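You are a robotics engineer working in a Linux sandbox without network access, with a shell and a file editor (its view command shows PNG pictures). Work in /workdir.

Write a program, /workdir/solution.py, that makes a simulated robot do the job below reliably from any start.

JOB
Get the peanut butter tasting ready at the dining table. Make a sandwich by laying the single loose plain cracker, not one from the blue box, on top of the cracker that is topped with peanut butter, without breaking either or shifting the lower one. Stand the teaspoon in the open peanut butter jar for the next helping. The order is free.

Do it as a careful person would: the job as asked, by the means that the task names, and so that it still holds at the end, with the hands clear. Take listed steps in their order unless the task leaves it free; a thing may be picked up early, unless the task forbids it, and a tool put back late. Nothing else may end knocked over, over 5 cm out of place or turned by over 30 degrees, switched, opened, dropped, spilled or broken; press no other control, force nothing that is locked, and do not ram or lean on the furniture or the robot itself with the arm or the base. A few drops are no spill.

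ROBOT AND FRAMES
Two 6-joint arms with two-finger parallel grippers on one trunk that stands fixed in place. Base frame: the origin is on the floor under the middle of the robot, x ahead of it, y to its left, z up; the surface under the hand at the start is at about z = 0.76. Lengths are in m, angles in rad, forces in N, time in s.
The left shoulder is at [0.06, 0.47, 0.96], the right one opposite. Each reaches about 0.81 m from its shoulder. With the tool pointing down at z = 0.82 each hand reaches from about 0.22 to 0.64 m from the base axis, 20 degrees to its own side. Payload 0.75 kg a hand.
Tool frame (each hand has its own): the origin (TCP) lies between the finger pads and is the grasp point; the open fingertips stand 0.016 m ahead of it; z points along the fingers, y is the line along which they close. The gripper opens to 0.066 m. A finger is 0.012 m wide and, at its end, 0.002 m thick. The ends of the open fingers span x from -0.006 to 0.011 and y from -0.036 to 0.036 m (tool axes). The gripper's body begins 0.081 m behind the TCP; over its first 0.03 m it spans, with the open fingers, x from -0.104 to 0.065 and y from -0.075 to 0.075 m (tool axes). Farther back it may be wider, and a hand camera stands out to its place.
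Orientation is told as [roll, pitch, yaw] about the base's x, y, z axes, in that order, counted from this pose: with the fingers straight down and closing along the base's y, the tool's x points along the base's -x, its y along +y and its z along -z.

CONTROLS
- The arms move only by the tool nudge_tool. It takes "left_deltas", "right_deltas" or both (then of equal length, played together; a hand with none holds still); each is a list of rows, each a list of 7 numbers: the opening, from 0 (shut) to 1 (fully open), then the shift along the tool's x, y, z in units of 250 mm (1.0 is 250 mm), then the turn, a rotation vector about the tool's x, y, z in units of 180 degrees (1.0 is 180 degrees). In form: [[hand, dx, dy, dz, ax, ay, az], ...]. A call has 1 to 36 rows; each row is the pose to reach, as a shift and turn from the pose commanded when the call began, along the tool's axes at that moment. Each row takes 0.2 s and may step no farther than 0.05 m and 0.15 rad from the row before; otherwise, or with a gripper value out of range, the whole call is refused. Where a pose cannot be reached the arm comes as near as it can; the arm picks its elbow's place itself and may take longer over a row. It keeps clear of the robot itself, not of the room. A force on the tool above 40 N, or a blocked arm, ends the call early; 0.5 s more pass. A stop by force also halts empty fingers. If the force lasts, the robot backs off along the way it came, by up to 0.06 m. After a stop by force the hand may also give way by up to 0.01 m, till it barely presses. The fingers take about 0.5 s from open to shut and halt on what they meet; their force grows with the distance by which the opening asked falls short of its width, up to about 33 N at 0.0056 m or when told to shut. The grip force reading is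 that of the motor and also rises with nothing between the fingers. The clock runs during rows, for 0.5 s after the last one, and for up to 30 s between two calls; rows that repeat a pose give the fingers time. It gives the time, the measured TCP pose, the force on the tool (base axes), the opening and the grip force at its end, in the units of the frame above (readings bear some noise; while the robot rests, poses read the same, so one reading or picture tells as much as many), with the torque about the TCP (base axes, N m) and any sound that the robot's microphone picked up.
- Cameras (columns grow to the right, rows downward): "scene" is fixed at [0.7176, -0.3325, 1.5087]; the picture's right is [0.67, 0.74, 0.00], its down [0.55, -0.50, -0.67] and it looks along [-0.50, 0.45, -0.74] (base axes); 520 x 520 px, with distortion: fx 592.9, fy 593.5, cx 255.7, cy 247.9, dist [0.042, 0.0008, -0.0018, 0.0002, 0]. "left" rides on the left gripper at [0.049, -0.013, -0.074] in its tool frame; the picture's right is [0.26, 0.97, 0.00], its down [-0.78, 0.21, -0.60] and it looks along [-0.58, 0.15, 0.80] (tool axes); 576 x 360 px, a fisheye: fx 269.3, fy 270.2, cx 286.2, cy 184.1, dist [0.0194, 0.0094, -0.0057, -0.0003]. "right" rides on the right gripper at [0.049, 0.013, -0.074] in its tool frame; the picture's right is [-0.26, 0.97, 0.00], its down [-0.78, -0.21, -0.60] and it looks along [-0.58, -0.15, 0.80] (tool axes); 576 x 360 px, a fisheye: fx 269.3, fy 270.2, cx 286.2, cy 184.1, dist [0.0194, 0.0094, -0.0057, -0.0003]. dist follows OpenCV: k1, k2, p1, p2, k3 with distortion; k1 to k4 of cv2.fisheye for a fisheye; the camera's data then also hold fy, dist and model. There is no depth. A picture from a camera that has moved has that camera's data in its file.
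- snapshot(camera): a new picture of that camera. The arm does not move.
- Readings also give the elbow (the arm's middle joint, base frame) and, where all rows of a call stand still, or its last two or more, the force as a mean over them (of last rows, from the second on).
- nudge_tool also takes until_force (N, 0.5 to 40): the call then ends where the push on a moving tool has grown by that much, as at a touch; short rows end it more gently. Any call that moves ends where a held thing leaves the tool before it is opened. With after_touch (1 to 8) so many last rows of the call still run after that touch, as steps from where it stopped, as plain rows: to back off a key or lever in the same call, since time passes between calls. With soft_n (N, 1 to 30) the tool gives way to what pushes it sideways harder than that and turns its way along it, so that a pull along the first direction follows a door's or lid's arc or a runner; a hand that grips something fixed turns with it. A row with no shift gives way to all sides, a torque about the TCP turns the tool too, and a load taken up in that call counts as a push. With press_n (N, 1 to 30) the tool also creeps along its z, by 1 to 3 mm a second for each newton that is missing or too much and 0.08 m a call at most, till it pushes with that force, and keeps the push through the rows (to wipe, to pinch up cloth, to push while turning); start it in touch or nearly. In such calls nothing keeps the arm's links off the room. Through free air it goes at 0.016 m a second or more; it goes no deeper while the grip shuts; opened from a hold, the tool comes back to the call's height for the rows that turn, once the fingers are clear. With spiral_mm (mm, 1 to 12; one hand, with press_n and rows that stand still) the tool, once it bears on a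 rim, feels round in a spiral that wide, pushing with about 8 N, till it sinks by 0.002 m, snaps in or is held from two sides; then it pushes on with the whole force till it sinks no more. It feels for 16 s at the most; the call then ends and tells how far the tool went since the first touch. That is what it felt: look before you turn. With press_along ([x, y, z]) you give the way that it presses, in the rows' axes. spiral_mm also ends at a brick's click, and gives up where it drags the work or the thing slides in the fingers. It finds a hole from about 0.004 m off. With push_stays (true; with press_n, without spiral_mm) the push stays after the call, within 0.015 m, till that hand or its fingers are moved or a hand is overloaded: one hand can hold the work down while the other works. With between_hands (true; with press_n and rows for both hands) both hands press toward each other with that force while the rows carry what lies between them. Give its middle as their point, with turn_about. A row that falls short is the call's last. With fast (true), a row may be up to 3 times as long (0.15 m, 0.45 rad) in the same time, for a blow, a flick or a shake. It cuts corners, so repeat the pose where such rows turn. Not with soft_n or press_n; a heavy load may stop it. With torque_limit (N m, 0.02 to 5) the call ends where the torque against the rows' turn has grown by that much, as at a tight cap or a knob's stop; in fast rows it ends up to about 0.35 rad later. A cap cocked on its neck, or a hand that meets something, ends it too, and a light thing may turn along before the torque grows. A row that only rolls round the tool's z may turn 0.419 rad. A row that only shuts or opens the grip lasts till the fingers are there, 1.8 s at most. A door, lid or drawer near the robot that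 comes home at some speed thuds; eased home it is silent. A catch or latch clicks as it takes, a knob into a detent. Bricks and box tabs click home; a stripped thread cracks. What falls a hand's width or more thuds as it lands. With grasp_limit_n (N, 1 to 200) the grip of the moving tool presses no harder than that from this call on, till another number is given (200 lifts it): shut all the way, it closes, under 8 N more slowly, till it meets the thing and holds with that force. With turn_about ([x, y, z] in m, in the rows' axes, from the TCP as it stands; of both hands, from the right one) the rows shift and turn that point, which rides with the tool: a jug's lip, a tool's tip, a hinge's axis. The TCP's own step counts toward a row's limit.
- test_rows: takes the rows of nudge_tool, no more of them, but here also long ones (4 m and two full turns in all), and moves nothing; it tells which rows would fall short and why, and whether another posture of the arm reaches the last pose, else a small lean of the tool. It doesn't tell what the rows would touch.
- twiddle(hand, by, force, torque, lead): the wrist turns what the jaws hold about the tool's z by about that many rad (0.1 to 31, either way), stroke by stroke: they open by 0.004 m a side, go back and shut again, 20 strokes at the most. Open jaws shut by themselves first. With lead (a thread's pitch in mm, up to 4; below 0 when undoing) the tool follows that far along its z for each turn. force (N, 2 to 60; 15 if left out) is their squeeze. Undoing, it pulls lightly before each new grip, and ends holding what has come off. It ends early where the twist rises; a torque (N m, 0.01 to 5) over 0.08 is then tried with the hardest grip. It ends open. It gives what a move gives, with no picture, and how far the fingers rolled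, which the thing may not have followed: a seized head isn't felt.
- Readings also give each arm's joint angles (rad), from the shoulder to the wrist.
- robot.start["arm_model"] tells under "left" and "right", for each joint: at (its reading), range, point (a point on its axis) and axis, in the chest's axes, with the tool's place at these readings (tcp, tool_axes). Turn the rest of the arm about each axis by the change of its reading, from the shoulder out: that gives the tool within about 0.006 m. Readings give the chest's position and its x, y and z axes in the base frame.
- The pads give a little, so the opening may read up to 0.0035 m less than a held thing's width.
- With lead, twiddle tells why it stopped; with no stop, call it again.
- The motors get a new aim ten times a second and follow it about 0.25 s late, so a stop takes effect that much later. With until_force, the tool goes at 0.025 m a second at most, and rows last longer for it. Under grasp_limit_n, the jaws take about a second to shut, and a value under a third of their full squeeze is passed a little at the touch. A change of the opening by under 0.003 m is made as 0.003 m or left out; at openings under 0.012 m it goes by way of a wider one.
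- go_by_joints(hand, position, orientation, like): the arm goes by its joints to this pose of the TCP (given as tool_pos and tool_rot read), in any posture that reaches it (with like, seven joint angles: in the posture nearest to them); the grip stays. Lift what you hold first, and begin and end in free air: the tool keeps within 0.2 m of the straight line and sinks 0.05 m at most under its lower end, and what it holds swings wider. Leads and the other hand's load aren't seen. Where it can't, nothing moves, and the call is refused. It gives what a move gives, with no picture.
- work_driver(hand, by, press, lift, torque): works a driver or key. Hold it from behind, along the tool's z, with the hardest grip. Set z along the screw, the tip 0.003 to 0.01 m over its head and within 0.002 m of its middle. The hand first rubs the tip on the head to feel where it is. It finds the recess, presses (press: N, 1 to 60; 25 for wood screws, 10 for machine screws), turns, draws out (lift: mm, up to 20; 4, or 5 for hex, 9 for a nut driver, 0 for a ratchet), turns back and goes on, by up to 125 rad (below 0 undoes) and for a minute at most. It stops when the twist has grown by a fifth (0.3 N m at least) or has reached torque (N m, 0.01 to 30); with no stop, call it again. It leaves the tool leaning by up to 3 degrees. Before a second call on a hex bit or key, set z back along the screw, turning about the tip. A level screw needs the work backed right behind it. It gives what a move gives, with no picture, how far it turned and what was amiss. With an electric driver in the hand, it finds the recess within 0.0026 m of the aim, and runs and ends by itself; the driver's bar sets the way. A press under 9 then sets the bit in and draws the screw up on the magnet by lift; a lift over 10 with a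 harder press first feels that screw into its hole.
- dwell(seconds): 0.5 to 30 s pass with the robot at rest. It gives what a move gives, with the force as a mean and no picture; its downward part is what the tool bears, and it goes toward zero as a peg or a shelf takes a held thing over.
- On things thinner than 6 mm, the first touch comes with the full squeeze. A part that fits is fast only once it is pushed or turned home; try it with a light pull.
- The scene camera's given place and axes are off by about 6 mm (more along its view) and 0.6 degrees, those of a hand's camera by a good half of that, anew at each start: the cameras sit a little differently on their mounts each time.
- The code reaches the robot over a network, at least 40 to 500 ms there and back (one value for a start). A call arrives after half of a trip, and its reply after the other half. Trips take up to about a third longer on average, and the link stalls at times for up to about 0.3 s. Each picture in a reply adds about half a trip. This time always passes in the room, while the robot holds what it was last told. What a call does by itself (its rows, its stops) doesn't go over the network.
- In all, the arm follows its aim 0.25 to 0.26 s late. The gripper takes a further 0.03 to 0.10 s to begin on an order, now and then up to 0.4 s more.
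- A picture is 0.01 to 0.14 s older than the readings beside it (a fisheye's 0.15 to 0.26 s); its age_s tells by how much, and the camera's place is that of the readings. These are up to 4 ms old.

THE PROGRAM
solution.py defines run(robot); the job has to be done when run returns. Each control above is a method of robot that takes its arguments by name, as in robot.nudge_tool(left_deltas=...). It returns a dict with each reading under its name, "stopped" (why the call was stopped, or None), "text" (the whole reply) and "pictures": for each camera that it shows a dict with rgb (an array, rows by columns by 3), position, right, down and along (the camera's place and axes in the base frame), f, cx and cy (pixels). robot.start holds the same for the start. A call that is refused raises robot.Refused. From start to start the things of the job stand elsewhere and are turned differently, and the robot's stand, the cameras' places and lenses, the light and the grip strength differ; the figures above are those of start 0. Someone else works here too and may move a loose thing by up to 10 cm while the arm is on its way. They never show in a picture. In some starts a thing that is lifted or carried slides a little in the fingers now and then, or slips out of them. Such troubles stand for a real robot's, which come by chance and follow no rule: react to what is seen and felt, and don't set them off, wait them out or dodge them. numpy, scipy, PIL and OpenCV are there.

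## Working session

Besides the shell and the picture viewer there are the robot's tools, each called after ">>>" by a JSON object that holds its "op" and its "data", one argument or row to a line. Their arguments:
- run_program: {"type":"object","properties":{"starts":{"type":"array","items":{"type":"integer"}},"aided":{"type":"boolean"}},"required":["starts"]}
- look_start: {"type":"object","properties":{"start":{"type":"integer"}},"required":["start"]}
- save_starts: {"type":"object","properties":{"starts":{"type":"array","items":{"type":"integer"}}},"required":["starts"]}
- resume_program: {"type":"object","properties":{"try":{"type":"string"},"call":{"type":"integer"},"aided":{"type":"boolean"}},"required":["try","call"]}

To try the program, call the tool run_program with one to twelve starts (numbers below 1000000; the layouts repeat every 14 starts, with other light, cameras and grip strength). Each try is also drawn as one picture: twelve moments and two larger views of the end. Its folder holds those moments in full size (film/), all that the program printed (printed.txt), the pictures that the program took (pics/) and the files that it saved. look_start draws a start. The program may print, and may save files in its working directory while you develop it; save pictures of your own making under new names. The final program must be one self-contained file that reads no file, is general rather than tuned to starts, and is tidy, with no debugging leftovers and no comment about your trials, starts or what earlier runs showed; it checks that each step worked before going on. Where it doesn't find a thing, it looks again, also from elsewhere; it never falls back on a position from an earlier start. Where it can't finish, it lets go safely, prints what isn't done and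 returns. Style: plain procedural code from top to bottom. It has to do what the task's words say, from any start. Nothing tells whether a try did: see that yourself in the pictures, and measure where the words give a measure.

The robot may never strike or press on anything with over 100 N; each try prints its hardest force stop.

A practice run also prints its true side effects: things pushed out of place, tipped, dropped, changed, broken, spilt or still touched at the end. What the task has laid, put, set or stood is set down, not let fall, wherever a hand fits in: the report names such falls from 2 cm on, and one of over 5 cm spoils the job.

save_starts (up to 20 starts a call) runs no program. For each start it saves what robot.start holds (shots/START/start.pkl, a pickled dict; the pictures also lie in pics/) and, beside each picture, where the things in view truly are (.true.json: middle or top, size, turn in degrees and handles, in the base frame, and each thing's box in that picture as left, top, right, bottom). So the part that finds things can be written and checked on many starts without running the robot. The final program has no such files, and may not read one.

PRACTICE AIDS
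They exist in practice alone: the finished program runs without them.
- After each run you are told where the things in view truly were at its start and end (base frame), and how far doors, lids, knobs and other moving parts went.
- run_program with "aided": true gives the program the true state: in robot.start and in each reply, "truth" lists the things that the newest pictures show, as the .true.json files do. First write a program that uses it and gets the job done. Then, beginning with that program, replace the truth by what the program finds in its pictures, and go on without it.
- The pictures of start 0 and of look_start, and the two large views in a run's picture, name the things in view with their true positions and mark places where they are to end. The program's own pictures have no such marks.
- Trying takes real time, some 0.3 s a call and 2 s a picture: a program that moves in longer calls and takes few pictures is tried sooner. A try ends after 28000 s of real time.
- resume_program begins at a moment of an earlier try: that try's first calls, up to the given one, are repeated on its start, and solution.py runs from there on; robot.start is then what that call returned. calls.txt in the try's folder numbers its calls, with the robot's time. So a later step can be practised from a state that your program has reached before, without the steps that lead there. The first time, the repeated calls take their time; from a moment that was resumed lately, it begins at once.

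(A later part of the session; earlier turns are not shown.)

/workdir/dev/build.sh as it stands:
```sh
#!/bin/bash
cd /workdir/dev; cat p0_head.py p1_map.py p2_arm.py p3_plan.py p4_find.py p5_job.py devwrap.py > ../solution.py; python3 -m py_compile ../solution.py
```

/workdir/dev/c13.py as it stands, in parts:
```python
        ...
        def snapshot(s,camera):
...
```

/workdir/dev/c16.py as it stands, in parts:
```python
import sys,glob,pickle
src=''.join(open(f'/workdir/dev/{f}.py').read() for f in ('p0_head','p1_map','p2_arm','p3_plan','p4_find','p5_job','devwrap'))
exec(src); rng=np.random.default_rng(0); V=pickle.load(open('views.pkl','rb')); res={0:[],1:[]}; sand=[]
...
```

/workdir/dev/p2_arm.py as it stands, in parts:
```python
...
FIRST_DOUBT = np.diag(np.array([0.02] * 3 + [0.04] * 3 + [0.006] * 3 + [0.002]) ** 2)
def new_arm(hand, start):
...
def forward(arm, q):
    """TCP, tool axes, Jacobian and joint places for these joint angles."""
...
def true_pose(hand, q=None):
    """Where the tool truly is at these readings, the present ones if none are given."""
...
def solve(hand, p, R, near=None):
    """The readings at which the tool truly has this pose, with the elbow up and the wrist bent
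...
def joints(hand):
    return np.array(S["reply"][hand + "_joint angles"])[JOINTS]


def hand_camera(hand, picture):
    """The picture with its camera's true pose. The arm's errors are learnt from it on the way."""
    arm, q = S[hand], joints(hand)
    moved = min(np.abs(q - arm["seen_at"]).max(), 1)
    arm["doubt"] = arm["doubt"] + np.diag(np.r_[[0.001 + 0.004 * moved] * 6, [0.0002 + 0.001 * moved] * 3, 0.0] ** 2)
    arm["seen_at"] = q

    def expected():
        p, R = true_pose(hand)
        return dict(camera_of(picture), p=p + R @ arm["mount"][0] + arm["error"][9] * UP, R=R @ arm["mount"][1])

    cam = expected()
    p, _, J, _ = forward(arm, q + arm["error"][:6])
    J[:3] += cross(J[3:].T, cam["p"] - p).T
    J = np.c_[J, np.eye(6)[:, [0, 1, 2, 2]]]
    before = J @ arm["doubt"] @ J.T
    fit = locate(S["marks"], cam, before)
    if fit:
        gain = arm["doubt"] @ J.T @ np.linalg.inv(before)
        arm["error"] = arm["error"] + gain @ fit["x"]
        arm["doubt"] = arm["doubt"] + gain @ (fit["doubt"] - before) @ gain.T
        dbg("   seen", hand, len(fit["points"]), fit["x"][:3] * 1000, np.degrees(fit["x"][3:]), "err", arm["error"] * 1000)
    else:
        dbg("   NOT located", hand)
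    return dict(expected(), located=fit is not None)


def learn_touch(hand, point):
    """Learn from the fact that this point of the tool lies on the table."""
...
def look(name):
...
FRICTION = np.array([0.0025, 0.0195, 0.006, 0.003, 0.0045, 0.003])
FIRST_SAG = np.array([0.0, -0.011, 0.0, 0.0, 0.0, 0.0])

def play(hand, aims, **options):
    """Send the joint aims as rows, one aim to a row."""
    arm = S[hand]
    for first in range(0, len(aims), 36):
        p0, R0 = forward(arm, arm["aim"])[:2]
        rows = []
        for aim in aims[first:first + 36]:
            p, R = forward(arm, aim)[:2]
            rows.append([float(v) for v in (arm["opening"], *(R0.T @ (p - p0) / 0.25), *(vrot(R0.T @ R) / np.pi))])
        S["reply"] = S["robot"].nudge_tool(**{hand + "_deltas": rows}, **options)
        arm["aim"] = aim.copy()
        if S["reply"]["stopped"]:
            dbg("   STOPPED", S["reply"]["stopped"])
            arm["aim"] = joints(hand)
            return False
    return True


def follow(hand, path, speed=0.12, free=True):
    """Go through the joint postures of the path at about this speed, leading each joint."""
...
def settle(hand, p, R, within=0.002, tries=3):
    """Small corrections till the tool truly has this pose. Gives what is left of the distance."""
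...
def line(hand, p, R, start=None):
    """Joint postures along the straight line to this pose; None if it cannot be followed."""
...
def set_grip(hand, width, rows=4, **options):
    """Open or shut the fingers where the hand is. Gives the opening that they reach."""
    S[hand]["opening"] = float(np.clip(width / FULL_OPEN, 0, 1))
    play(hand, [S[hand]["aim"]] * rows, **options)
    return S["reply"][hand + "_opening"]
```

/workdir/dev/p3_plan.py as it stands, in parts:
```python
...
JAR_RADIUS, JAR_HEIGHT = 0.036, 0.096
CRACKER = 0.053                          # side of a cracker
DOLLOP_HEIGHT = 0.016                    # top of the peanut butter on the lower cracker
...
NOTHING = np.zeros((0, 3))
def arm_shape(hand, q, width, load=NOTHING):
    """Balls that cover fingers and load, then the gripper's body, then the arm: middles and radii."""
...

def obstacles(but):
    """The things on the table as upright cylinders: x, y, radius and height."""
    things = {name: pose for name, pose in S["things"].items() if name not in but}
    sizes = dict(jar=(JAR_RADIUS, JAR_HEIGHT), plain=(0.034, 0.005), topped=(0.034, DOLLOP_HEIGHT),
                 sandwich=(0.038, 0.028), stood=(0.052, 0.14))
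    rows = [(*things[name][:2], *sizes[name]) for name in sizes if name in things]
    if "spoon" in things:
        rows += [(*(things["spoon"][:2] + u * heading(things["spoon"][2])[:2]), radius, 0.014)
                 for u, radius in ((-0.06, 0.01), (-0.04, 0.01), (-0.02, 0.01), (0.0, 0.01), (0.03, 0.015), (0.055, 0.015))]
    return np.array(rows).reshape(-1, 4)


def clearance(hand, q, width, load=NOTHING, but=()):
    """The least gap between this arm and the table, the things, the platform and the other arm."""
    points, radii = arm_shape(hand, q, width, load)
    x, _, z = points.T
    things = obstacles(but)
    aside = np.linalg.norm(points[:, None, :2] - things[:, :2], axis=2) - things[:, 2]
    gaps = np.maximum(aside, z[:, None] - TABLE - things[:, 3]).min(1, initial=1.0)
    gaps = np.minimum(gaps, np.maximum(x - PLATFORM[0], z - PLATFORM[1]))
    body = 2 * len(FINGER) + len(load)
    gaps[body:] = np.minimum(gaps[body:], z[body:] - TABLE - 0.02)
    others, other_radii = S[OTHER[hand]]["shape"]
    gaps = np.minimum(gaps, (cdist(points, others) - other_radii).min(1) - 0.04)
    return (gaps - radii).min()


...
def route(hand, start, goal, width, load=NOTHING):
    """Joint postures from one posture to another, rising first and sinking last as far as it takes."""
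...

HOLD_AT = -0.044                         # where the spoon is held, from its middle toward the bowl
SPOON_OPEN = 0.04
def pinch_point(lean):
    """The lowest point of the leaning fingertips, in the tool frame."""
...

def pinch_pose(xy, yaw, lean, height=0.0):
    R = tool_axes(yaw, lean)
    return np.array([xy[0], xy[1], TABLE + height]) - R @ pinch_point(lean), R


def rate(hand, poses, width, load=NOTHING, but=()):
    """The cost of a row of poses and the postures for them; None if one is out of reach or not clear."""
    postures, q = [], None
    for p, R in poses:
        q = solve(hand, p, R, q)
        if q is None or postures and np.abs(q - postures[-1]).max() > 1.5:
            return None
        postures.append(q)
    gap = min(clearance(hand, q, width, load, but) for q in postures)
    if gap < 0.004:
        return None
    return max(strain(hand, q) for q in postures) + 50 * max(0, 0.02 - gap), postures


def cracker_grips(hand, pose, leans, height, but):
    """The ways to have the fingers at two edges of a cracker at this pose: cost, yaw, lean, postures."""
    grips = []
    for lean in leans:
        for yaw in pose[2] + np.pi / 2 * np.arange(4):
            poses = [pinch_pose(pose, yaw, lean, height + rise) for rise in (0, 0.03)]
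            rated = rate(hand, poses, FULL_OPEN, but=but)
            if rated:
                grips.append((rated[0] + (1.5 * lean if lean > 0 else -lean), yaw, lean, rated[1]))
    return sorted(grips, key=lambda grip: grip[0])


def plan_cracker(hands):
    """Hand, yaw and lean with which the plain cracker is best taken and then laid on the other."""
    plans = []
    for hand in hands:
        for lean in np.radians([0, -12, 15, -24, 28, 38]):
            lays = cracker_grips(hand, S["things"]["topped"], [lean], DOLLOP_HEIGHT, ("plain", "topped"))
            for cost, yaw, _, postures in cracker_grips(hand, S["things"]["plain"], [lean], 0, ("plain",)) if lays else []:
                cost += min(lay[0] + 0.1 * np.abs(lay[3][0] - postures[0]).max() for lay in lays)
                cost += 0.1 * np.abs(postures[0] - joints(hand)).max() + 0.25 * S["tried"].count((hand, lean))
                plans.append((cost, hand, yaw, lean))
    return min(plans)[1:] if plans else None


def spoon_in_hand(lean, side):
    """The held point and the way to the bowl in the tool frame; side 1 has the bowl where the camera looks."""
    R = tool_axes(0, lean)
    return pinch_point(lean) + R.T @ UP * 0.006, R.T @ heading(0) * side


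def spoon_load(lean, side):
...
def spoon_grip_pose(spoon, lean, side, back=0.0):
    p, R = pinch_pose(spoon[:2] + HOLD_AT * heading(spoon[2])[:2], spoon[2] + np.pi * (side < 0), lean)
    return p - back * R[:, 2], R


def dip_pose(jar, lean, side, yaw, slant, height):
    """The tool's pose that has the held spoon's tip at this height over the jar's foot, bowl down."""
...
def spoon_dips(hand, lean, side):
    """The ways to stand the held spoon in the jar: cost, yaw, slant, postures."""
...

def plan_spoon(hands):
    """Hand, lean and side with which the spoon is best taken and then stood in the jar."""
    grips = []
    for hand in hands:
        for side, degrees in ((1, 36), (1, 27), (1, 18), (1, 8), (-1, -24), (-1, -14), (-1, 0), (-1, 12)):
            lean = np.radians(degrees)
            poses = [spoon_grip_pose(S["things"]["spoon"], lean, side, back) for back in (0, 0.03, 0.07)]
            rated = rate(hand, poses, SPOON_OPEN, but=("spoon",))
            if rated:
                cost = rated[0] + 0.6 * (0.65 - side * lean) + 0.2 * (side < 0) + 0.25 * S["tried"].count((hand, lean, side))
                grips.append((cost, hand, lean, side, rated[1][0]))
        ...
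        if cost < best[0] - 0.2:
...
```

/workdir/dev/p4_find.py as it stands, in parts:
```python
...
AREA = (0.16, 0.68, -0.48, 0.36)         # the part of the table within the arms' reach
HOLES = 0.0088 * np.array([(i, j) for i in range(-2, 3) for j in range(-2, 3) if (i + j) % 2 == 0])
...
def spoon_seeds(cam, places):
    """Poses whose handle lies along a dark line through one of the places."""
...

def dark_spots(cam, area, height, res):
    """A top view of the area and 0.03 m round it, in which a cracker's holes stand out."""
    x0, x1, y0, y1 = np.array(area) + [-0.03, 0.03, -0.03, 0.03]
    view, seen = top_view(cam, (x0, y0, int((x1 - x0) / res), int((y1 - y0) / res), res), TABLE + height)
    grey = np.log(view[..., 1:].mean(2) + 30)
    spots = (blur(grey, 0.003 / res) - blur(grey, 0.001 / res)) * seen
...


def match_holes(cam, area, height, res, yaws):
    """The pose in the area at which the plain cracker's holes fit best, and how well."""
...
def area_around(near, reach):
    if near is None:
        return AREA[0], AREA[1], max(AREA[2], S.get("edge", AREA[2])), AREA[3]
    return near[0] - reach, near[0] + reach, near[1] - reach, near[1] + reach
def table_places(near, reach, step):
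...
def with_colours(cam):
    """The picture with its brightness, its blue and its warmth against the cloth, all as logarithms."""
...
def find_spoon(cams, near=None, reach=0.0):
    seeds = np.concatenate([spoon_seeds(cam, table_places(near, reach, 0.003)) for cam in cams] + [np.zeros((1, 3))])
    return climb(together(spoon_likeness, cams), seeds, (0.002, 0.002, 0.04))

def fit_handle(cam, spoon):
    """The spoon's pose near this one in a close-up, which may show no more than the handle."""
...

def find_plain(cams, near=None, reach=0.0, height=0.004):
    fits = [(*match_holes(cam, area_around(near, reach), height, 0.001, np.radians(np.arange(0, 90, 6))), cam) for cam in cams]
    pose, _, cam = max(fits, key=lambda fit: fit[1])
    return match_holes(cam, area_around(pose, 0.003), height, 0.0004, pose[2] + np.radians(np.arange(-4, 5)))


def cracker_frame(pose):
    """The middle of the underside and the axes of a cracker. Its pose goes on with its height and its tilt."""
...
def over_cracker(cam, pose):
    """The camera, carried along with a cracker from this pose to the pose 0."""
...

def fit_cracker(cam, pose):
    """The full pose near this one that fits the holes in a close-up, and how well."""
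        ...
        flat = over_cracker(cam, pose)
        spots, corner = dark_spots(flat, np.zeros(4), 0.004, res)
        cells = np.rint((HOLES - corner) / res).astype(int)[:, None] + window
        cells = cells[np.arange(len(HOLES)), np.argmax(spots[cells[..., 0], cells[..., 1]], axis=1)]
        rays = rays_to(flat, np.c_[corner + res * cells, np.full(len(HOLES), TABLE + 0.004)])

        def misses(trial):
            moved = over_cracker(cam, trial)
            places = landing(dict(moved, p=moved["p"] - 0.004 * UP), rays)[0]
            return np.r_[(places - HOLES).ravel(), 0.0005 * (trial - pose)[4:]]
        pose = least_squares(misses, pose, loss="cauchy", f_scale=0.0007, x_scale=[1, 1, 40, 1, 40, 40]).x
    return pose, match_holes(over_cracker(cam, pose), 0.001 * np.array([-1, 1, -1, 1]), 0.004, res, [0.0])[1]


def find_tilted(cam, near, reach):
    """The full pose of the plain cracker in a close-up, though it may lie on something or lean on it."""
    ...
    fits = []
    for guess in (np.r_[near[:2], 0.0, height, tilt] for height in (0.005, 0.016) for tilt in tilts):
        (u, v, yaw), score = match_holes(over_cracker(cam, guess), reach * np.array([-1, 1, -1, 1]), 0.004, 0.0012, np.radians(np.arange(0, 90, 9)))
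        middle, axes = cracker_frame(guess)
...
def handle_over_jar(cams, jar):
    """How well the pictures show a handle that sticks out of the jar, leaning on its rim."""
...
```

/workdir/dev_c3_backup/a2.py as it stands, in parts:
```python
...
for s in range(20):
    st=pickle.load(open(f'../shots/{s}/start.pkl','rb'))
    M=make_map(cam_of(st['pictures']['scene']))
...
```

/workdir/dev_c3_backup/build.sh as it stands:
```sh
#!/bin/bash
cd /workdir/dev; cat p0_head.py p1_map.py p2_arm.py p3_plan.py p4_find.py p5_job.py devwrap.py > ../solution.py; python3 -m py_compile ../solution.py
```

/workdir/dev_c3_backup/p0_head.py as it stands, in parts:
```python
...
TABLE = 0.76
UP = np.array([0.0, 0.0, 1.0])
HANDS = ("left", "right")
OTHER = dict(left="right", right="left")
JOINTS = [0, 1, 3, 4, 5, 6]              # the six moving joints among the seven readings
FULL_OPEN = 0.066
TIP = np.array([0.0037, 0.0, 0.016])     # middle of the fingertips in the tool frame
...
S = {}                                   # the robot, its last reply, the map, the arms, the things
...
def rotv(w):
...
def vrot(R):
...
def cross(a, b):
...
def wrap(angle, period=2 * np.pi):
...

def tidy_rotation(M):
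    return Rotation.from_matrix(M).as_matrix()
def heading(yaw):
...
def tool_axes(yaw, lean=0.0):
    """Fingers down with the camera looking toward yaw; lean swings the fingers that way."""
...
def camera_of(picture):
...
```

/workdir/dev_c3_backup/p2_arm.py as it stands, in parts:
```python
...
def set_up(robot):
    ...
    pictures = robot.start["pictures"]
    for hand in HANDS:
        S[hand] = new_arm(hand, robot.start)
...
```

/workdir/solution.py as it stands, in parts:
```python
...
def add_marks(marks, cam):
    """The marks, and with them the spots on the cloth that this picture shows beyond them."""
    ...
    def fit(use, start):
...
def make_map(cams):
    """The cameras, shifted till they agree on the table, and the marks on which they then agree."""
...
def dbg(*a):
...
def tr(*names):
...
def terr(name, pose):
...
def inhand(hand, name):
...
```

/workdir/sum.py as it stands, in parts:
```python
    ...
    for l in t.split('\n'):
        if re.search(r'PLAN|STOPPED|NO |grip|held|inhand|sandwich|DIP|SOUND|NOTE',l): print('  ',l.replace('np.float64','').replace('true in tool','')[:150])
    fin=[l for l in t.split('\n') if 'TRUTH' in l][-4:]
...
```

```bash
cd /workdir/dev; cp p5_job.py p5_old.txt; cat > p5_job.py <<'E'
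# ---------------------------------------------------------------- looking round and moving about

FINDERS = dict(topped=(find_topped, 0.64), jar=(find_jar, 0.55), plain=(find_plain, 0.55), spoon=(find_spoon, 0.55))
LOOKOUTS = [(0.24, 0.33, 1.08), (0.33, 0.22, 1.08), (0.38, 0.32, 1.1), (0.27, 0.16, 1.02)]


def view(*names):
    return [with_colours(look(name)) for name in names]


def sight(name, cams, reach=None):
    """Find a thing, within reach of its last place or anywhere, and note where it is.
    Gives how far it has moved; None if these pictures do not show it."""
    find, least = FINDERS[name]
    last = S["things"].get(name)
    pose, score = find(cams, last, reach) if reach else find(cams)
    if last is not None and apart(pose, last) > 0.01:
        same, same_score = find(cams, last, 0.04 if name == "spoon" else 0.008)
        pose, score = (same, same_score) if same_score > score - 0.1 else (pose, score - 0.08)
    dbg("sight", name, len(cams), np.r_[pose[:2] * 1000, np.degrees(pose[2])], round(score, 2), terr(name, pose))
    moved = np.inf if last is None else apart(pose, last)
    if score >= least:
        S["things"][name] = pose
    elif score < least - 0.12 or moved > 0.004:
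        return None
    if name == "topped" and last is None:
        S["edge"] = pose[1] - 0.17
    return moved


def note_shapes():
    for hand in HANDS:
        S[hand]["shape"] = arm_shape(hand, joints(hand), FULL_OPEN)


def travel(hand, q, load=NOTHING, speed=0.2):
    """Take a clear way to this posture."""
    width = max(opening(hand), S[hand]["opening"] * FULL_OPEN)
    path = None if q is None else route(hand, joints(hand), q, width, load)
    if path is None: dbg("   NO ROUTE", hand, q)
    arrived = path is not None and follow(hand, path, speed)
    note_shapes()
    return arrived


def slide(hand, p, R, speed=0.06, free=True):
    """Go straight to this pose."""
    path = line(hand, p, R)
    if path is None: dbg("   NO LINE", hand, p)
    return path is not None and follow(hand, path, speed, free)


def lift(hand, rise):
    p, R = true_pose(hand)
    return any(slide(hand, p + rise * UP - back * R[:, 2], R) for back in (0, rise))


def go_to_lookout(hand, number=0, target=(0.42, -0.04)):
    """Take the hand out of the way, with its camera on the target."""
    x, y, z = LOOKOUTS[number]
    p = np.array([x, y if hand == "left" else max(-y, S["edge"] + 0.06), z])
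    away = np.array(target[:2]) - p[:2]
    best = np.arctan2(np.linalg.norm(away) + 0.08, z + 0.06 - TABLE) - 0.4
    for lean in (best, best / 2, 0.0):
        q = solve(hand, p, tool_axes(np.arctan2(away[1], away[0]), lean))
        if q is not None and (np.abs(q - joints(hand)).max() < 0.05 or travel(hand, q)):
            return True
    return False


def ease(hand, share):
    """Take the push off the fingertips, but leave them where they are."""
    q = joints(hand)
    rising = np.linalg.lstsq(forward(S[hand], q)[2], np.r_[UP, 0, 0, 0], rcond=None)[0]
    play(hand, [q + S[hand]["sag"] + share * np.sign(rising) * (np.abs(rising) > 0.2) * FRICTION] * 2)


def touch_down(hand, p, R):
    """Lower the fingertips onto the table, which they should touch at this pose."""
    if not (slide(hand, p + 0.007 * UP, R, 0.03) and settle(hand, p + 0.007 * UP, R, 0.0025, 2) < 0.005):
        return False
    for depth in np.arange(0.001, 0.012, 0.0025):
        before = true_pose(hand)[0][2] - p[2]
        if not slide(hand, p - depth * UP, R, 0.03, free=False):
            return False
        height = true_pose(hand)[0][2] - p[2]
        dbg("   down", depth, (true_pose(hand)[0] - p) * 1000, S["reply"][hand + "_contact_force"])
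        if before - height < 0.001 and height + depth > 0.002:
            ease(hand, 0.4)
            return height < 0.01
    return False


def put_back(hand, p, R):
    """Set what the hand holds down again where it took it."""
    if travel(hand, solve(hand, p + 0.035 * UP, R)):
        slide(hand, p + 0.001 * UP, R, 0.03, free=False)


def let_go(hand):
    """Rise from the table and open the fingers."""
    if true_pose(hand)[0][2] < TABLE + 0.055:
        if S[hand]["opening"] == 0:
            set_grip(hand, opening(hand) + 0.013)
        lift(hand, 0.04)
    if S[hand]["opening"] < 1:
        set_grip(hand, FULL_OPEN, grasp_limit_n=200)


# ---------------------------------------------------------------- the sandwich

DOLLOP_TOP = np.array([0.0, 0.0025, 0.0])    # the middle of its flat top in the lower cracker's axes
CARRY_AT = 0.034
LET_GO_AT = DOLLOP_HEIGHT + 0.006
LEVEL, ASKEW = 0.27, 0.6                     # tilts of the upper cracker: fine as it is, still on top


def holds_cracker(hand):
    return 0.046 < opening(hand) < 0.058


def lies_on_top(tilt=ASKEW):
    plain, topped = S["things"].get("plain"), S["things"].get("topped")
    return (plain is not None and topped is not None and apart(plain, topped) < 0.016
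            and plain[3] > 0.009 and np.linalg.norm(plain[4:]) < tilt)


def sight_plain(hand, near, reach=0.04):
    """Note the plain cracker's full pose from a close-up. Gives how far it is from near; None if it is not seen."""
    pose, score = find_tilted(look(hand), near, reach)
    dbg("close", np.r_[pose[:2] * 1000, np.degrees(pose[2]), pose[3] * 1000, np.degrees(pose[4:])], round(score, 2), terr("plain", pose))
    if score < 0.55:
        return None
    if pose[3] < 0.006 and np.linalg.norm(pose[4:]) < 0.12 or pose[3] < 0.003:
        pose[3:] = 0
    S["things"]["plain"] = pose
    return apart(pose, near)


def take_cracker(hand, yaw, lean):
    """Pinch the plain cracker by two edges and lift it a little."""
    def pose(rise):
        return cracker_grip_pose(S["things"]["plain"], yaw, lean, rise)

    def still_there(within):
        before = S["things"]["plain"]
        moved = sight_plain(hand, before)
        return moved is not None and moved < within and np.linalg.norm(S["things"]["plain"][4:] - before[4:]) < 0.15

    if not any(travel(hand, solve(hand, *pose(rise))) for rise in (0.06, 0.03)):
        return False
    if not (still_there(0.012) and slide(hand, *pose(0.02)) and still_there(0.008)):
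        return False
    flat = S["things"]["plain"][3] == 0
    if flat and not touch_down(hand, *pose(0.0)):
        return False
    if not flat and not (slide(hand, *pose(0.0), 0.02) and settle(hand, *pose(0.0), 0.0015) < 0.003):
        return False
    if not still_there(0.005):
        return False
    for force in (4, 6):
        if set_grip(hand, 0.0, rows=2, grasp_limit_n=force) < 0.056:
            break
    dbg("grip", opening(hand), S["reply"][hand + "_grip_force"], (true_pose(hand)[0] - pose(0)[0]) * 1000)
    if not holds_cracker(hand):
        return False
    if flat:
        learn_touch(hand, pinch_point(lean))
    return slide(hand, pose(0.0)[0] + CARRY_AT * UP, pose(0.0)[1], 0.04) and holds_cracker(hand)


def held_cracker(hand, held):
    """The held cracker's middle and axes in the tool frame, corrected by a picture."""
    cam = look(hand)
    p, R = true_pose(hand)
    pose, score = find_tilted(cam, p + R @ held[0], 0.015, (p + R @ held[0])[2] - TABLE + np.array([0.0]))
    middle, axes = cracker_frame(pose)
    expected = R @ held[1]
    quarters = [axes @ rotv(k * np.pi / 2 * UP) for k in range(4)]
    axes = max(quarters, key=lambda turned: np.trace(turned.T @ expected))
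    dbg("held", (R.T @ (middle - p) - held[0]) * 1000, np.degrees(vrot(R.T @ axes @ held[1].T)), round(score, 2), inhand(hand, "plain"))
    return (R.T @ (middle - p), R.T @ axes) if score > 0.55 else held


def lay_cracker(hand, lean):
    """Carry the held cracker over the topped one and let it go just above the peanut butter."""
    held = (pinch_point(lean), tool_axes(0, lean).T)
    load = cracker_load(lean)

    def pose(height):
        topped = S["things"]["topped"]
        R = rotv(square_to(topped, yaw) * UP) @ held[1].T
        return np.r_[topped[:2], TABLE + height] + rotv(topped[2] * UP) @ DOLLOP_TOP - R @ held[0], R

    tried = []
    for _ in range(5):
        stops = [stop for stop in stops_before_laying(hand, lean) if not any(np.allclose(stop[2], q, atol=0.05) for q in tried)]
        if not stops or not holds_cracker(hand):
            return False
        _, yaw, q = stops[0]
        tried.append(q)
        dbg("STOP", [round(float(s[0]), 2) for s in stops[:5]], round(np.degrees(yaw)))
        if not travel(hand, q, load, 0.12):
            continue
        moved = sight("topped", view(hand, "scene"), 0.13)
        if moved is None or moved > 0.012 or not travel(hand, solve(hand, *pose(CARRY_AT)), load, 0.08):
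            continue
        held = held_cracker(hand, held)
        if not holds_cracker(hand):
            return False
        if slide(hand, *pose(CARRY_AT - 0.004), 0.04) and slide(hand, *pose(LET_GO_AT), 0.02) and settle(hand, *pose(LET_GO_AT), 0.0015) < 0.005:
            set_grip(hand, FULL_OPEN)
            return True
        lift(hand, 0.012)
    return False


def make_sandwich():
    """Take and lay the plain cracker, again if need be, as long as the hand's camera keeps it in sight."""
    while S["cracker tries"] < 8 and not lies_on_top(LEVEL if S["lays"] < 3 else ASKEW):
        S["cracker tries"] += 1
        plan = plan_cracker()
        dbg("PLAN cracker", plan and (plan[0], np.degrees(plan[1:])))
        if plan is None:
            return
        hand, yaw, lean = plan
        S["tried"].append((hand, lean))
        if take_cracker(hand, yaw, lean):
            plain = S["things"].pop("plain")
            if lay_cracker(hand, lean):
                S["lays"] += 1
            elif holds_cracker(hand):
                put_back(hand, *cracker_grip_pose(plain, yaw, lean, 0.004 * (plain[3] > 0)))
        let_go(hand)
        note_shapes()
        p, R = true_pose(hand)
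        if sight_plain(hand, p + R @ pinch_point(lean), 0.06) is None:
            return
        tr("plain cracker", "topped cracker")


def plain_covers_topped():
    """Look from close by whether the plain cracker lies on the topped one or against it."""
    topped = np.r_[S["things"]["topped"], DOLLOP_HEIGHT + 0.025, 0, 0]
    grips = [(cost, hand, postures[1]) for hand in HANDS for cost, _, _, postures in cracker_grips(hand, topped, [0, 0.3], ())]
    hand = next((hand for _, hand, q in sorted(grips, key=lambda grip: grip[0])[:4] if travel(hand, q)), None)
    moved = hand and sight_plain(hand, topped, 0.05)
    return moved is not None and moved < 0.05


# ---------------------------------------------------------------- the spoon

def holds_spoon(hand):
    return 0.002 < opening(hand) < 0.014


def take_spoon(hand, lean, side):
    """Pinch the spoon's handle near its end and lift it a little."""
    def pose(back):
        return spoon_grip_pose(S["things"]["spoon"], lean, side, back)

    def still_there():
        before = S["things"]["spoon"]
        seen, score = fit_handle(view(hand)[0], before)
        dbg("handle", np.r_[(seen - before)[:2] * 1000, np.degrees(seen[2] - before[2])], round(score, 2), terr("spoon", seen))
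        if score > 0.38 and apart(seen, before) < 0.016:
            S["things"]["spoon"] = seen
        return S["things"]["spoon"] is seen

    S[hand]["opening"] = SPOON_OPEN / FULL_OPEN
    if not (travel(hand, solve(hand, *pose(0.07))) and still_there() and slide(hand, *pose(0.03)) and still_there()):
        return False
    if not (touch_down(hand, *pose(0.0)) and still_there()):
        return False
    set_grip(hand, 0.0, rows=3, grasp_limit_n=200)
    dbg("grip", opening(hand), S["reply"][hand + "_grip_force"], (true_pose(hand)[0] - pose(0)[0]) * 1000)
    if not holds_spoon(hand):
        return False
    learn_touch(hand, pinch_point(lean))
    return lift(hand, 0.04) and holds_spoon(hand)


def dip_spoon(hand, lean, side):
    """Turn the held spoon bowl down over the jar, lower it to the bottom and let it go."""
    load = spoon_load(lean, side)

    def pose(height):
        return dip_pose(S["things"]["jar"], lean, side, yaw, slant, height)

    def lower(height, speed):
        return slide(hand, *pose(height), speed, free=False) and true_pose(hand)[0][2] < pose(height)[0][2] + 0.008

    tried = []
    view(hand); dbg("inhand", inhand(hand, "spoon"))
    for _ in range(5):
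        dips = sorted(spoon_dips(hand, lean, side),
                      key=lambda dip: dip[0] + 0.1 * np.abs(dip[3][0] - joints(hand)).max() + 0.25 * tried.count(dip[1]))
        dip = next((dip for dip in dips if route(hand, joints(hand), dip[3][0], opening(hand), load)), None)
        if dip is None or not holds_spoon(hand):
            return False
        _, yaw, slant, postures = dip
        tried.append(yaw)
        dbg("DIP", np.degrees([yaw, slant]))
        if not travel(hand, postures[0], load, 0.15):
            continue
        look(hand)
        moved = sight("jar", view("scene", OTHER[hand]), 0.13)
        dbg("inhand", inhand(hand, "spoon"))
        if moved is None or moved > 0.012:
            continue
        if not (slide(hand, *pose(JAR_HEIGHT + 0.02)) and settle(hand, *pose(JAR_HEIGHT + 0.02), 0.003) < 0.008):
            continue
        if lower(JAR_HEIGHT - 0.012, 0.04) and lower(0.03, 0.05) and lower(0.007, 0.03) and holds_spoon(hand):
            view(hand, "scene"); dbg("inhand", inhand(hand, "spoon")); tr("teaspoon", "peanut butter jar")
            ease(hand, 0.0)
            set_grip(hand, 0.025)
            p, R = true_pose(hand)
            slide(hand, p - 0.06 * R[:, 2] + 0.01 * UP, R)
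            return True
        slide(hand, *pose(JAR_HEIGHT + 0.03))
    return False


def stand_spoon():
    S["spoon tries"] += 1
    plan = plan_spoon()
    dbg("PLAN spoon", plan and (plan[0], round(np.degrees(plan[1])), plan[2]))
    if plan is None:
        return
    hand, lean, side = plan
    S["tried"].append(plan)
    go_to_lookout(OTHER[hand], 0, S["things"]["jar"])
    if take_spoon(hand, lean, side):
        spoon = S["things"].pop("spoon")
        if dip_spoon(hand, lean, side):
            S["things"]["stood"] = S["things"]["jar"]
            return
        if holds_spoon(hand):
            put_back(hand, *spoon_grip_pose(spoon, lean, side))
    let_go(hand)


# ---------------------------------------------------------------- the job

def set_up(robot):
    """Take the hands to their lookouts and map the table. Gives the pictures from there."""
    S.clear()
    S.update({"robot": robot, "reply": robot.start, "things": {}, "edge": AREA[2],
              "tried": [], "cracker tries": 0, "spoon tries": 0, "lays": 0})
    for hand in HANDS:
        S[hand] = new_arm(hand, robot.start)
    note_shapes()
    S["scene"] = camera_of(robot.start["pictures"]["scene"])
    S["marks"] = add_marks([], S["scene"])
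    first = [hand_camera(hand, robot.start["pictures"][hand]) for hand in HANDS]
    sight("topped", [with_colours(S["scene"])])
    for hand in HANDS:
        go_to_lookout(hand)
    pictures = {name: robot.snapshot(camera=name)["pictures"][name] for name in ("scene", *HANDS)}
    cams = [camera_of(pictures["scene"])] + [hand_camera(hand, pictures[hand]) for hand in HANDS] + first
    cams, S["marks"] = make_map([cam for cam in cams if cam.get("located", True)])
    S["scene"] = cams[0]
    for hand in HANDS:
        S[hand]["doubt"] = S[hand]["doubt"] + FIRST_DOUBT / 9
    return [with_colours(cam) for cam in [S["scene"]] + [hand_camera(hand, pictures[hand]) for hand in HANDS]]


def found_crackers(cams):
    """Whether both crackers are found, side by side or one on the other."""
    things = S["things"]
    if lies_on_top() and max(shows_cracker(cam, things["plain"]) for cam in cams) > 0.52:
        dbg("sandwich seen", [round(shows_cracker(cam, things["plain"]), 2) for cam in cams])
        return True
    if sight("topped", cams) is not None and sight("plain", cams) is not None:
        return True
    return S["cracker tries"] > 0 and plain_covers_topped()


def found_spoon(cams):
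    """Whether jar and spoon are found, the spoon on the table or standing in the jar."""
    things = S["things"]
    if sight("jar", cams) is None:
        return False
    if S["spoon tries"] and "spoon" not in things and find_spoon(cams)[1] < 0.62:
        dbg("handle in jar", round(handle_over_jar(cams, things["jar"]), 2))
        if handle_over_jar(cams, things["jar"]) > 0.2:
            things["stood"] = things["jar"]
            return True
        if "stood" in things:
            return False
    if sight("spoon", cams) is None:
        return False
    things.pop("stood", None)
    return True


def survey(cams=None):
    """Look from one pair of lookouts after the other. Gives whether the crackers, and jar and spoon, are found."""
    crackers = spoon = False
    for number in range(len(LOOKOUTS)):
        if number or cams is None:
            for hand in HANDS:
                go_to_lookout(hand, number)
            cams = view("scene", *HANDS)
        spoon = spoon or found_spoon(cams)
        crackers = crackers or found_crackers(cams)
        if crackers and spoon:
            break
    for hand in HANDS:
        go_to_lookout(hand)
    return crackers, spoon


def run(robot):
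    crackers, spoon = survey(set_up(robot))
    while True:
        if crackers and S["cracker tries"] < 8 and not lies_on_top(LEVEL if S["lays"] < 3 else ASKEW):
            make_sandwich()
        elif spoon and S["spoon tries"] < 8 and "stood" not in S["things"]:
            stand_spoon()
        else:
            break
        crackers, spoon = survey()
    tr("plain cracker", "topped cracker", "teaspoon", "peanut butter jar")
    if not (crackers and lies_on_top()):
        print("Not done: the plain cracker is not seen lying on the topped one.")
    if not (spoon and "stood" in S["things"]):
        print("Not done: the teaspoon is not seen standing in the jar.")


E
python3 - <<'E'
def sub(f,a,b,n=1):
    s=open(f).read(); assert s.count(a)>=1,(f,a); open(f,'w').write(s.replace(a,b))
sub('p0_head.py','''def tidy_rotation(M):''','''def apart(a, b):
    """The distance between two places, seen from above."""
    return np.hypot(a[0] - b[0], a[1] - b[1])


def tidy_rotation(M):''')
sub('p2_arm.py','''def hand_camera(hand''','''def opening(hand):
    return S["reply"][hand + "_opening"]


def hand_camera(hand''')
sub('p2_arm.py','''    return S["reply"][hand + "_opening"]


def set_up''' if False else '''**options)
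    return S["reply"][hand + "_opening"]''','''**options)
    return opening(hand)''')
# obstacles
s=open('p3_plan.py').read(); i=s.index('def obstacles(but)'); j=s.index('def clearance(')
s=s[:i]+'''def obstacles(but):
    """The things on the table as upright cylinders: x, y, radius and height."""
    square = [(u, v, 0.0175, 0.004) for u in (-0.0133, 0.0133) for v in (-0.0133, 0.0133)]
    shapes = dict(jar=[(0, 0, JAR_RADIUS, JAR_HEIGHT)], stood=[(0, 0, 0.052, 0.14)], plain=square,
                  topped=square + [(0, 0, 0.021, 0.01), (0, 0, 0.014, DOLLOP_HEIGHT)],
                  spoon=[(u, 0, 0.015 if u > 0 else 0.01, 0.014) for u in (-0.06, -0.04, -0.02, 0.0, 0.03, 0.055)])
    rows = []
    for name, pose in S["things"].items():
        raised = pose[3] + 0.035 * np.linalg.norm(pose[4:]) if name == "plain" else 0.0
        for u, v, radius, height in [] if name in but else shapes[name]:
            rows.append((*(pose[:2] + (rotv(pose[2] * UP) @ [u, v, 0])[:2]), radius, height + raised))
    return np.array(rows).reshape(-1, 4)


'''+s[j:]
i=s.index('def pinch_pose('); j=s.index('def rate(')
s=s[:i]+s[j:]
i=s.index('def cracker_grips('); j=s.index('def spoon_in_hand(')
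s=s[:i]+'''def square_to(cracker, yaw):
    """The yaw nearest to this one that is square to the cracker's edges."""
    return yaw + wrap(cracker[2] - yaw, np.pi / 2)


def cracker_grip_pose(cracker, yaw, lean, rise=0.0):
    """The tool's pose with the fingertips at two edges of the cracker; under a raised one they reach a little lower."""
    middle, axes = cracker_frame(cracker)
    R = axes @ tool_axes(square_to(cracker, yaw) - cracker[2], lean)
    return middle + (rise - min(cracker[3] / 2, 0.002)) * axes[:, 2] - R @ pinch_point(lean), R


def cracker_load(lean):
    corners = np.array([(x, y, 0) for x in (-1, 0, 1) for y in (-1, 0, 1)]) * CRACKER / 2
    return pinch_point(lean) + corners @ tool_axes(0, lean)


def cracker_grips(hand, cracker, leans, but):
    """The ways to have the fingers at two edges of a cracker at this pose: cost, yaw, lean, postures."""
    grips = []
    for lean in leans:
        for yaw in cracker[2] + np.pi / 2 * np.arange(4):
            poses = [cracker_grip_pose(cracker, yaw, lean, rise) for rise in (0, 0.03)]
            rated = rate(hand, poses, FULL_OPEN, but=but)
            if rated:
                slope = abs(poses[0][1][2, 1])
                grips.append((rated[0] + (1.5 * lean if lean > 0 else -lean) + 2 * slope, yaw, lean, rated[1]))
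    return grips


def cracker_lays(hand, lean):
    return cracker_grips(hand, np.r_[S["things"]["topped"], DOLLOP_HEIGHT + 0.002, 0, 0], [lean], ("plain", "topped"))


def stops_before_laying(hand, lean):
    """Places from which the carrying hand sees the topped cracker, best first: cost, yaw, posture."""
    above = np.r_[S["things"]["topped"], CARRY_AT + 0.002, 0, 0]
    offsets = [(-0.092 - 0.06 * lean, 0, 0)] if lean < 0.3 else []
    offsets += [(0, aside, 0.5) for aside in (0.085, -0.085)] + [(0, aside, 0.9) for aside in (0.06, -0.06)]
    stops = []
    for cost, yaw, _, _ in cracker_lays(hand, lean):
        p, R = cracker_grip_pose(above, yaw, lean)
        for ahead, aside, hidden in offsets:
            place = p + rotv(yaw * UP) @ [ahead, aside, 0]
            rated = rate(hand, [(place, R)], CRACKER, cracker_load(lean))
            if rated:
                way = 3 * apart(place, true_pose(hand)[0]) + 0.1 * np.abs(rated[1][0] - joints(hand)).max()
                stops.append((max(cost, rated[0]) + hidden + way, yaw, rated[1][0]))
    return sorted(stops, key=lambda stop: stop[0])


def plan_cracker():
    """Hand, yaw and lean with which the plain cracker is best taken and then laid on the other."""
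    plain, topped = S["things"]["plain"], S["things"]["topped"]
    plans = []
    for hand in HANDS:
        for lean in np.radians([0, -12, 15, -24, 28, 38]):
            lays = cracker_lays(hand, lean)
            for cost, yaw, _, postures in cracker_grips(hand, plain, [lean], ("plain",)) if lays else []:
                cost += min(lay[0] + 0.1 * np.abs(lay[3][0] - postures[0]).max() + 3 * apart(plain, topped - 0.09 * heading(lay[1]))
                            for lay in lays)
                cost += 0.05 * np.abs(postures[0] - joints(hand)).max() + 0.15 * S["tried"].count((hand, lean))
                plans.append((cost, hand, yaw, lean))
    return min(plans)[1:] if plans else None


'''+s[j:]
s=s.replace('''    p, R = pinch_pose(spoon[:2] + HOLD_AT * heading(spoon[2])[:2], spoon[2] + np.pi * (side < 0), lean)
    return p - back * R[:, 2], R
''','''    R = tool_axes(spoon[2] + np.pi * (side < 0), lean)
    return np.r_[spoon[:2], TABLE] + HOLD_AT * heading(spoon[2]) - R @ pinch_point(lean) - back * R[:, 2], R
''').replace('def plan_spoon(hands)','def plan_spoon()').replace('    for hand in hands:','    for hand in HANDS:')
s=s.replace('''HOLD_AT = -0.044 ''','''CARRY_AT = 0.034                         # height at which the cracker is carried
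HOLD_AT = -0.044 ''')
open('p3_plan.py','w').write(s)
sub('p5_job.py','CARRY_AT = 0.034\n','')
sub('p4_find.py','''        return AREA[0], AREA[1], max(AREA[2], S.get("edge", AREA[2])), AREA[3]''','''        return AREA''')
sub('p4_find.py','''    seeds = np.concatenate([spoon_seeds(cam, table_places(near, reach, 0.003)) for cam in cams] + [np.zeros((1, 3))])
''','''    places = table_places(near, reach, 0.003)
    seeds = np.concatenate([spoon_seeds(cam, places[places[:, 1] > S["edge"]]) for cam in cams] + [np.zeros((1, 3))])
''')
sub('p4_find.py','''def find_plain(cams, near=None, reach=0.0, height=0.004):
    fits = [(*match_holes(cam, area_around(near, reach), height, 0.001, np.radians(np.arange(0, 90, 6))), cam) for cam in cams]
    pose, _, cam = max(fits, key=lambda fit: fit[1])
    return match_holes(cam, area_around(pose, 0.003), height, 0.0004, pose[2] + np.radians(np.arange(-4, 5)))
''','''def find_plain(cams, near=None, reach=0.0):
    fits = [(*match_holes(cam, area_around(near, reach), 0.001, np.radians(np.arange(0, 90, 6))), cam) for cam in cams]
    pose, _, cam = max(fits, key=lambda fit: fit[1])
    pose, score = match_holes(cam, area_around(pose, 0.003), 0.0004, pose[2] + np.radians(np.arange(-4, 5)))
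    return np.r_[pose, 0, 0, 0], score
''')
sub('p4_find.py','def dark_spots(cam, area, height, res)','def dark_spots(cam, area, res)')
sub('p4_find.py','res), TABLE + height)\n    grey = np.log(view[..., 1:]','res), TABLE + THICK)\n    grey = np.log(view[..., 1:]')
sub('p4_find.py','def match_holes(cam, area, height, res, yaws)','def match_holes(cam, area, res, yaws)')
sub('p4_find.py','dark_spots(cam, area, height, res)','dark_spots(cam, area, res)')
sub('p4_find.py','dark_spots(flat, np.zeros(4), 0.004, res)','dark_spots(flat, np.zeros(4), res)')
sub('p4_find.py','np.full(len(HOLES), TABLE + 0.004)','np.full(len(HOLES), TABLE + THICK)')
sub('p4_find.py','moved["p"] - 0.004 * UP','moved["p"] - THICK * UP')
sub('p4_find.py','''    return pose, match_holes(over_cracker(cam, pose), 0.001 * np.array([-1, 1, -1, 1]), 0.004, res, [0.0])[1]
''','''    return pose, shows_cracker(cam, pose)
''')
sub('p4_find.py','''def fit_cracker(cam, pose):''','''def shows_cracker(cam, pose):
    return match_holes(over_cracker(cam, pose), area_around((0, 0), 0.004), 0.0005, (-0.05, 0.0, 0.05))[1]


def fit_cracker(cam, pose):''')
sub('p4_find.py','def find_tilted(cam, near, reach):','def find_tilted(cam, near, reach, heights=(0.005, 0.016)):')
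sub('p4_find.py','for height in (0.005, 0.016) for tilt','for height in heights for tilt')
sub('p4_find.py','reach * np.array([-1, 1, -1, 1]), 0.004, 0.0012,','area_around((0, 0), reach), 0.0012,')
sub('p3_plan.py','''CRACKER = 0.053                          # side of a cracker''','''CRACKER, THICK = 0.053, 0.004            # side and thickness of a cracker''')
sub('p3_plan.py','0.0175, 0.004)','0.0175, THICK)')
sub('p5_job.py','(p + R @ held[0])[2] - TABLE + np.array([0.0]))','[(p + R @ held[0])[2] - TABLE])')
E
./build.sh; python3 -m pyflakes ../solution.py 2>/dev/null | head
```

```text
(no output)
```

```bash
cd /workdir/dev; python3 - <<'E'
def sub(f,a,b,n=1):
    s=open(f).read(); assert s.count(a)>=1,(f,a); open(f,'w').write(s.replace(a,b))
sub('p5_job.py','if name == "topped" and last is None:','if name == "topped" and not S["cracker tries"]:')
s=open('p5_job.py').read(); i=s.index('def found_crackers'); j=s.index('def survey(')
s=s[:i]+'''def found_crackers(cams):
    """Whether both crackers are found, side by side or one on the other."""
    if lies_on_top():
        dbg("sandwich seen", [round(shows_cracker(cam, S["things"]["plain"]), 2) for cam in cams])
        if max(shows_cracker(cam, S["things"]["plain"]) for cam in cams) > 0.55 or plain_covers_topped():
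            return True
    if sight("topped", cams, 0.13 if S["cracker tries"] else None) is not None and sight("plain", cams) is not None:
        return True
    return S["cracker tries"] > 0 and plain_covers_topped()


def found_spoon(cams):
    """Whether jar and spoon are found, the spoon on the table or standing in the jar."""
    things = S["things"]
    if sight("jar", cams, 0.13 if S["spoon tries"] else None) is None:
        return False
    handle = handle_over_jar(cams, things["jar"])
    dbg("handle in jar", round(handle, 2))
    if "stood" in things and find_spoon(cams)[1] < 0.62:
        return handle > 0.2
    if sight("spoon", cams) is not None:
        things.pop("stood", None)
        return True
    if S["spoon tries"] and "spoon" not in things and handle > 0.55:
        things["stood"] = things["jar"]
    return "stood" in things


'''+s[j:]
open('p5_job.py','w').write(s)
E
./build.sh
cat > mock.py <<'E'
# kinematic mock with mocked perception: exercises the logic and the planner
import sys,glob,pickle,json,traceback,multiprocessing as mp
src=open(sys.argv[4]).read() if len(sys.argv)>4 else ''.join(open(f'/workdir/dev/{f}.py').read() for f in ('p0_head','p1_map','p2_arm','p3_plan','p4_find','p5_job'))
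exec(src); cv2.setNumThreads(1); np.set_printoptions(precision=3,suppress=True,linewidth=200)
OUT=[]
def dbg(*a):
    if str(a[0]).strip().split()[0] in ('PLAN','NO','DIP','STOP','EV'): OUT.append(' '.join(str(x) for x in a).replace('np.float64','').strip())
def print(*a): OUT.append(' '.join(map(str,a)))
def tr(*a): pass
def terr(*a): return ''
def inhand(*a): return ''
FRICTION=FRICTION*0; FIRST_SAG=FIRST_SAG*0
W={}
def mount_of(h,p): return np.array([0.0486,0,-0.0738]),np.eye(3)
def hand_camera(h,p): return dict(hand=h,located=True)
def camera_of(p): return dict(hand='scene')
def add_marks(m,c): return []
def make_map(c): return c,[]
def with_colours(c): return c
def look(n): return dict(hand=n)
def near_ok(p,near,reach): return near is None or np.abs(p[:2]-near[:2]).max()<reach+0.003
def finder(name):
    def f(cams,near=None,reach=0):
        p=W.get(name)
        ok=p is not None and near_ok(p,near,reach) and not (name=='topped' and W.get('plain') is not None and apart(W['plain'],p)<0.03) and not (name=='plain' and p[3]>0.004)
        return (p.copy(),0.9) if ok else (np.r_[0.3,0.3,np.zeros(4 if name=='plain' else 1)],0.3)
    return f
find_spoon=finder('spoon')
FINDERS={k:(finder(k),v[1]) for k,v in FINDERS.items()}
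def plain_now():
    if W['held'] and W['held'][1]=='plain':
        p,R=true_pose(W['held'][0]); m=p+R@W['held'][2]; A=R@W['held'][3]; n=A[:,2]; t=cross(UP,n); t=t*np.arccos(np.clip(n[2],-1,1))/max(np.linalg.norm(t),1e-9)
        B=rotv(t).T@A; return np.r_[m[:2],np.arctan2(B[1,0],B[0,0]),m[2]-TABLE,t[:2]]
    return W.get('plain')
def find_tilted(cam,near,reach,heights=None):
    p=plain_now(); return (p.copy(),0.8) if p is not None and near_ok(p,near,reach) else (np.zeros(6),0.3)
def shows_cracker(cam,pose): return 0.7*(W.get('plain') is not None and apart(W['plain'],pose)<0.004)
def fit_handle(cam,sp): p=W.get('spoon'); return (p.copy(),0.7) if p is not None and apart(p,sp)<0.01 else (sp.copy(),0.2)
def handle_over_jar(c,j): return 1.0*W['in']
def free_place(name,p):
    rad=dict(plain=0.037,topped=0.037,jar=0.036)
    pts=lambda n,p:[(p[:2],rad[n])] if n!='spoon' else [(p[:2]+u*heading(p[2])[:2],0.012) for u in (-.06,-.03,0,.03,.055)]
    return 0.25<p[0]<0.62 and p[1]>W['wall']+0.05 and all(apart(a,b)>ra+rb for n in ('plain','topped','jar','spoon') if n!=name and W.get(n) is not None for a,ra in pts(name,p) for b,rb in pts(n,W[n]))
def drop_plain(p):
    t=W['topped']; d=apart(p,t); p=p.copy(); w=(p[:2]-t[:2])/max(d,1e-6); ax=np.array([-w[1],w[0]])
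    p[3:]=np.r_[0.016,0.16*ax] if d<0.006 else np.r_[0.014,0.4*ax] if d<0.016 else np.r_[0.011,0.42*ax] if d<0.04 else np.zeros(3)
    if d>0.016 and d<0.04: p[2]=np.arctan2(w[1],w[0]); p[:2]=t[:2]+w*max(d,0.028)
    W['plain']=p
class Robot:
    Refused=ValueError
    def __init__(s,start,rng): s.start=start; s.r=dict(start,stopped=None); s.rng=rng; s.cmd={}; s.calls=0; s.rows=0
    def snapshot(s,camera): return dict(pictures={camera:None})
    def nudge_tool(s,left_deltas=None,right_deltas=None,**kw):
        h='left' if left_deltas else 'right'; rows=np.array(left_deltas or right_deltas); arm=S[h]; s.calls+=1; s.rows+=len(rows); s.r=dict(s.r,stopped=None); rng=s.rng
        assert 1<=len(rows)<=36 and (rows[:,0]>=0).all() and (rows[:,0]<=1).all()
        q=np.array(s.r[h+'_joint angles'])[JOINTS]; p0,R0=s.cmd.get(h) or forward(arm,q)[:2]; pp,Rp=p0,R0
        for row in rows:
            p,R=p0+R0@row[1:4]*0.25,R0@rotv(row[4:]*np.pi)
            assert np.linalg.norm(p-pp)<0.05 and np.linalg.norm(vrot(Rp.T@R))<0.15,('step',np.linalg.norm(p-pp),np.linalg.norm(vrot(Rp.T@R))); step=np.linalg.norm(p-pp); pp,Rp=p,R; s.cmd[h]=(p,R)
            p=p+UP*max(0,TABLE-min((p+R@pinch_point(k))[2] for k in (-1,1)))
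            for _ in range(4):
                a,B,J,_=forward(arm,q); q=q+np.linalg.solve(J.T@J+1e-8*np.eye(6),J.T@np.r_[p-a,vrot(R@B.T)])
            j=np.zeros(7); j[JOINTS]=q; s.r[h+'_joint angles']=j; S['reply']=s.r; tip=p+R@TIP; held=W['held'] and W['held'][0]==h
            for name in list(W['move']):
                if W.get(name) is not None and apart(tip,W[name])<0.11 and tip[2]<TABLE+(0.3 if name=='jar' else 0.1) and (name in('plain','spoon') or held):
                    for _ in range(50):
                        a=rng.uniform(0,6.3); new=W[name].copy(); new[:2]+=rng.uniform(0.03,0.1)*heading(a)[:2]
                        if free_place(name,new) and not (name=='plain' and new[3]>0): W[name]=new; dbg('EV moved',name,new[:2]); break
                    W['move'].remove(name)
            if row[0]==0 and not held and s.r[h+'_opening']>0.001:
                s.r[h+'_opening']=0.0
                if W.get('plain') is not None and np.linalg.norm(tip-cracker_frame(W['plain'])[0])<0.012:
                    m,A=cracker_frame(W.pop('plain')); W['held']=(h,'plain',R.T@(m-p),R.T@A); s.r[h+'_opening']=0.053
                elif W.get('spoon') is not None and apart(tip,W['spoon'])<0.06 and tip[2]<TABLE+0.01: W.pop('spoon'); W['held']=(h,'spoon'); s.r[h+'_opening']=0.0075
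            elif row[0]>0: s.r[h+'_opening']=row[0]*FULL_OPEN
            slip=held and row[0]==0 and rng.random()<W['slip']*step
            if held and (row[0]>0 or slip):
                if W['held'][1]=='plain': pl=plain_now(); pl[:2]+=rng.normal(0,0.003,2); drop_plain(pl); dbg('EV','slip' if slip else 'let go',W['plain'][:2]-W['topped'][:2])
                elif apart(tip,W['jar'])<0.025: W['in']=True
                else:
                    for k in range(99):
                        W['spoon']=np.r_[tip[:2]+rng.normal(0,0.03+0.001*k,2),rng.uniform(0,6.3)]
                        if free_place('spoon',W['spoon']): break
                    dbg('EV spoon down',W['spoon'])
                W['held']=None
                if slip: s.r['stopped']='left'; s.r[h+'_opening']=0.0; s.cmd[h]=forward(arm,q)[:2]; break
        return s.r
def one(n):
    OUT.clear(); W.clear(); rng=np.random.default_rng(n); d=f'/workdir/shots/{n%42}'; th={}
    for c in ('left','right','scene'): th.update({t['name']:t for t in json.load(open(f'{d}/pics/000_{c}.true.json'))['things']})
    for k,v in dict(plain='plain cracker',topped='topped cracker',spoon='teaspoon',jar='peanut butter jar').items(): W[k]=np.r_[th[v]['centre'][:2],np.radians(th[v]['yaw']),np.zeros(3*(k=='plain'))]
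    hard=float(sys.argv[3]); W.update({'held':None,'in':False,'move':[k for k in ('plain','topped','jar','spoon') if rng.random()<hard],'slip':2*hard,'wall':th['browning dial']['centre'][1] if 'browning dial' in th else -0.457})
    rb=Robot(pickle.load(open(d+'/start.pkl','rb')),rng)
    try: run(rb); ok=W['in'] and W.get('plain') is not None and apart(W['plain'],W['topped'])<0.016 and not any('Not done' in o for o in OUT)
    except Exception: OUT.append(traceback.format_exc()[-700:]); ok=False
    return n,ok,rb.calls,rb.rows,list(OUT),{k:W.get(k) for k in ('plain','topped','jar','spoon')}
import builtins
with mp.Pool(2) as P: res=P.map(one,range(int(sys.argv[1]),int(sys.argv[2])),1)
pickle.dump(res,open('/tmp/mock.pkl','wb'))
for n,ok,calls,rows,out,w in res:
    if not ok:
        short=[o for k,o in enumerate(out) if o not in out[:k]]; builtins.print(n,'FAIL',w,'\n    '+' | '.join(short)[-900:])
builtins.print(sum(r[1] for r in res),'/',len(res),'calls',np.mean([r[2] for r in res]),'rows',np.mean([r[3] for r in res]),'NO',sum(o.startswith('NO') for r in res for o in r[4]))
E
time python3 mock.py 0 14 0
```

```text
14 / 14 calls 46.92857142857143 rows 572.7142857142857 NO 0
real	0m9.942s
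user	0m18.:00s
sys	0m0.092s
```

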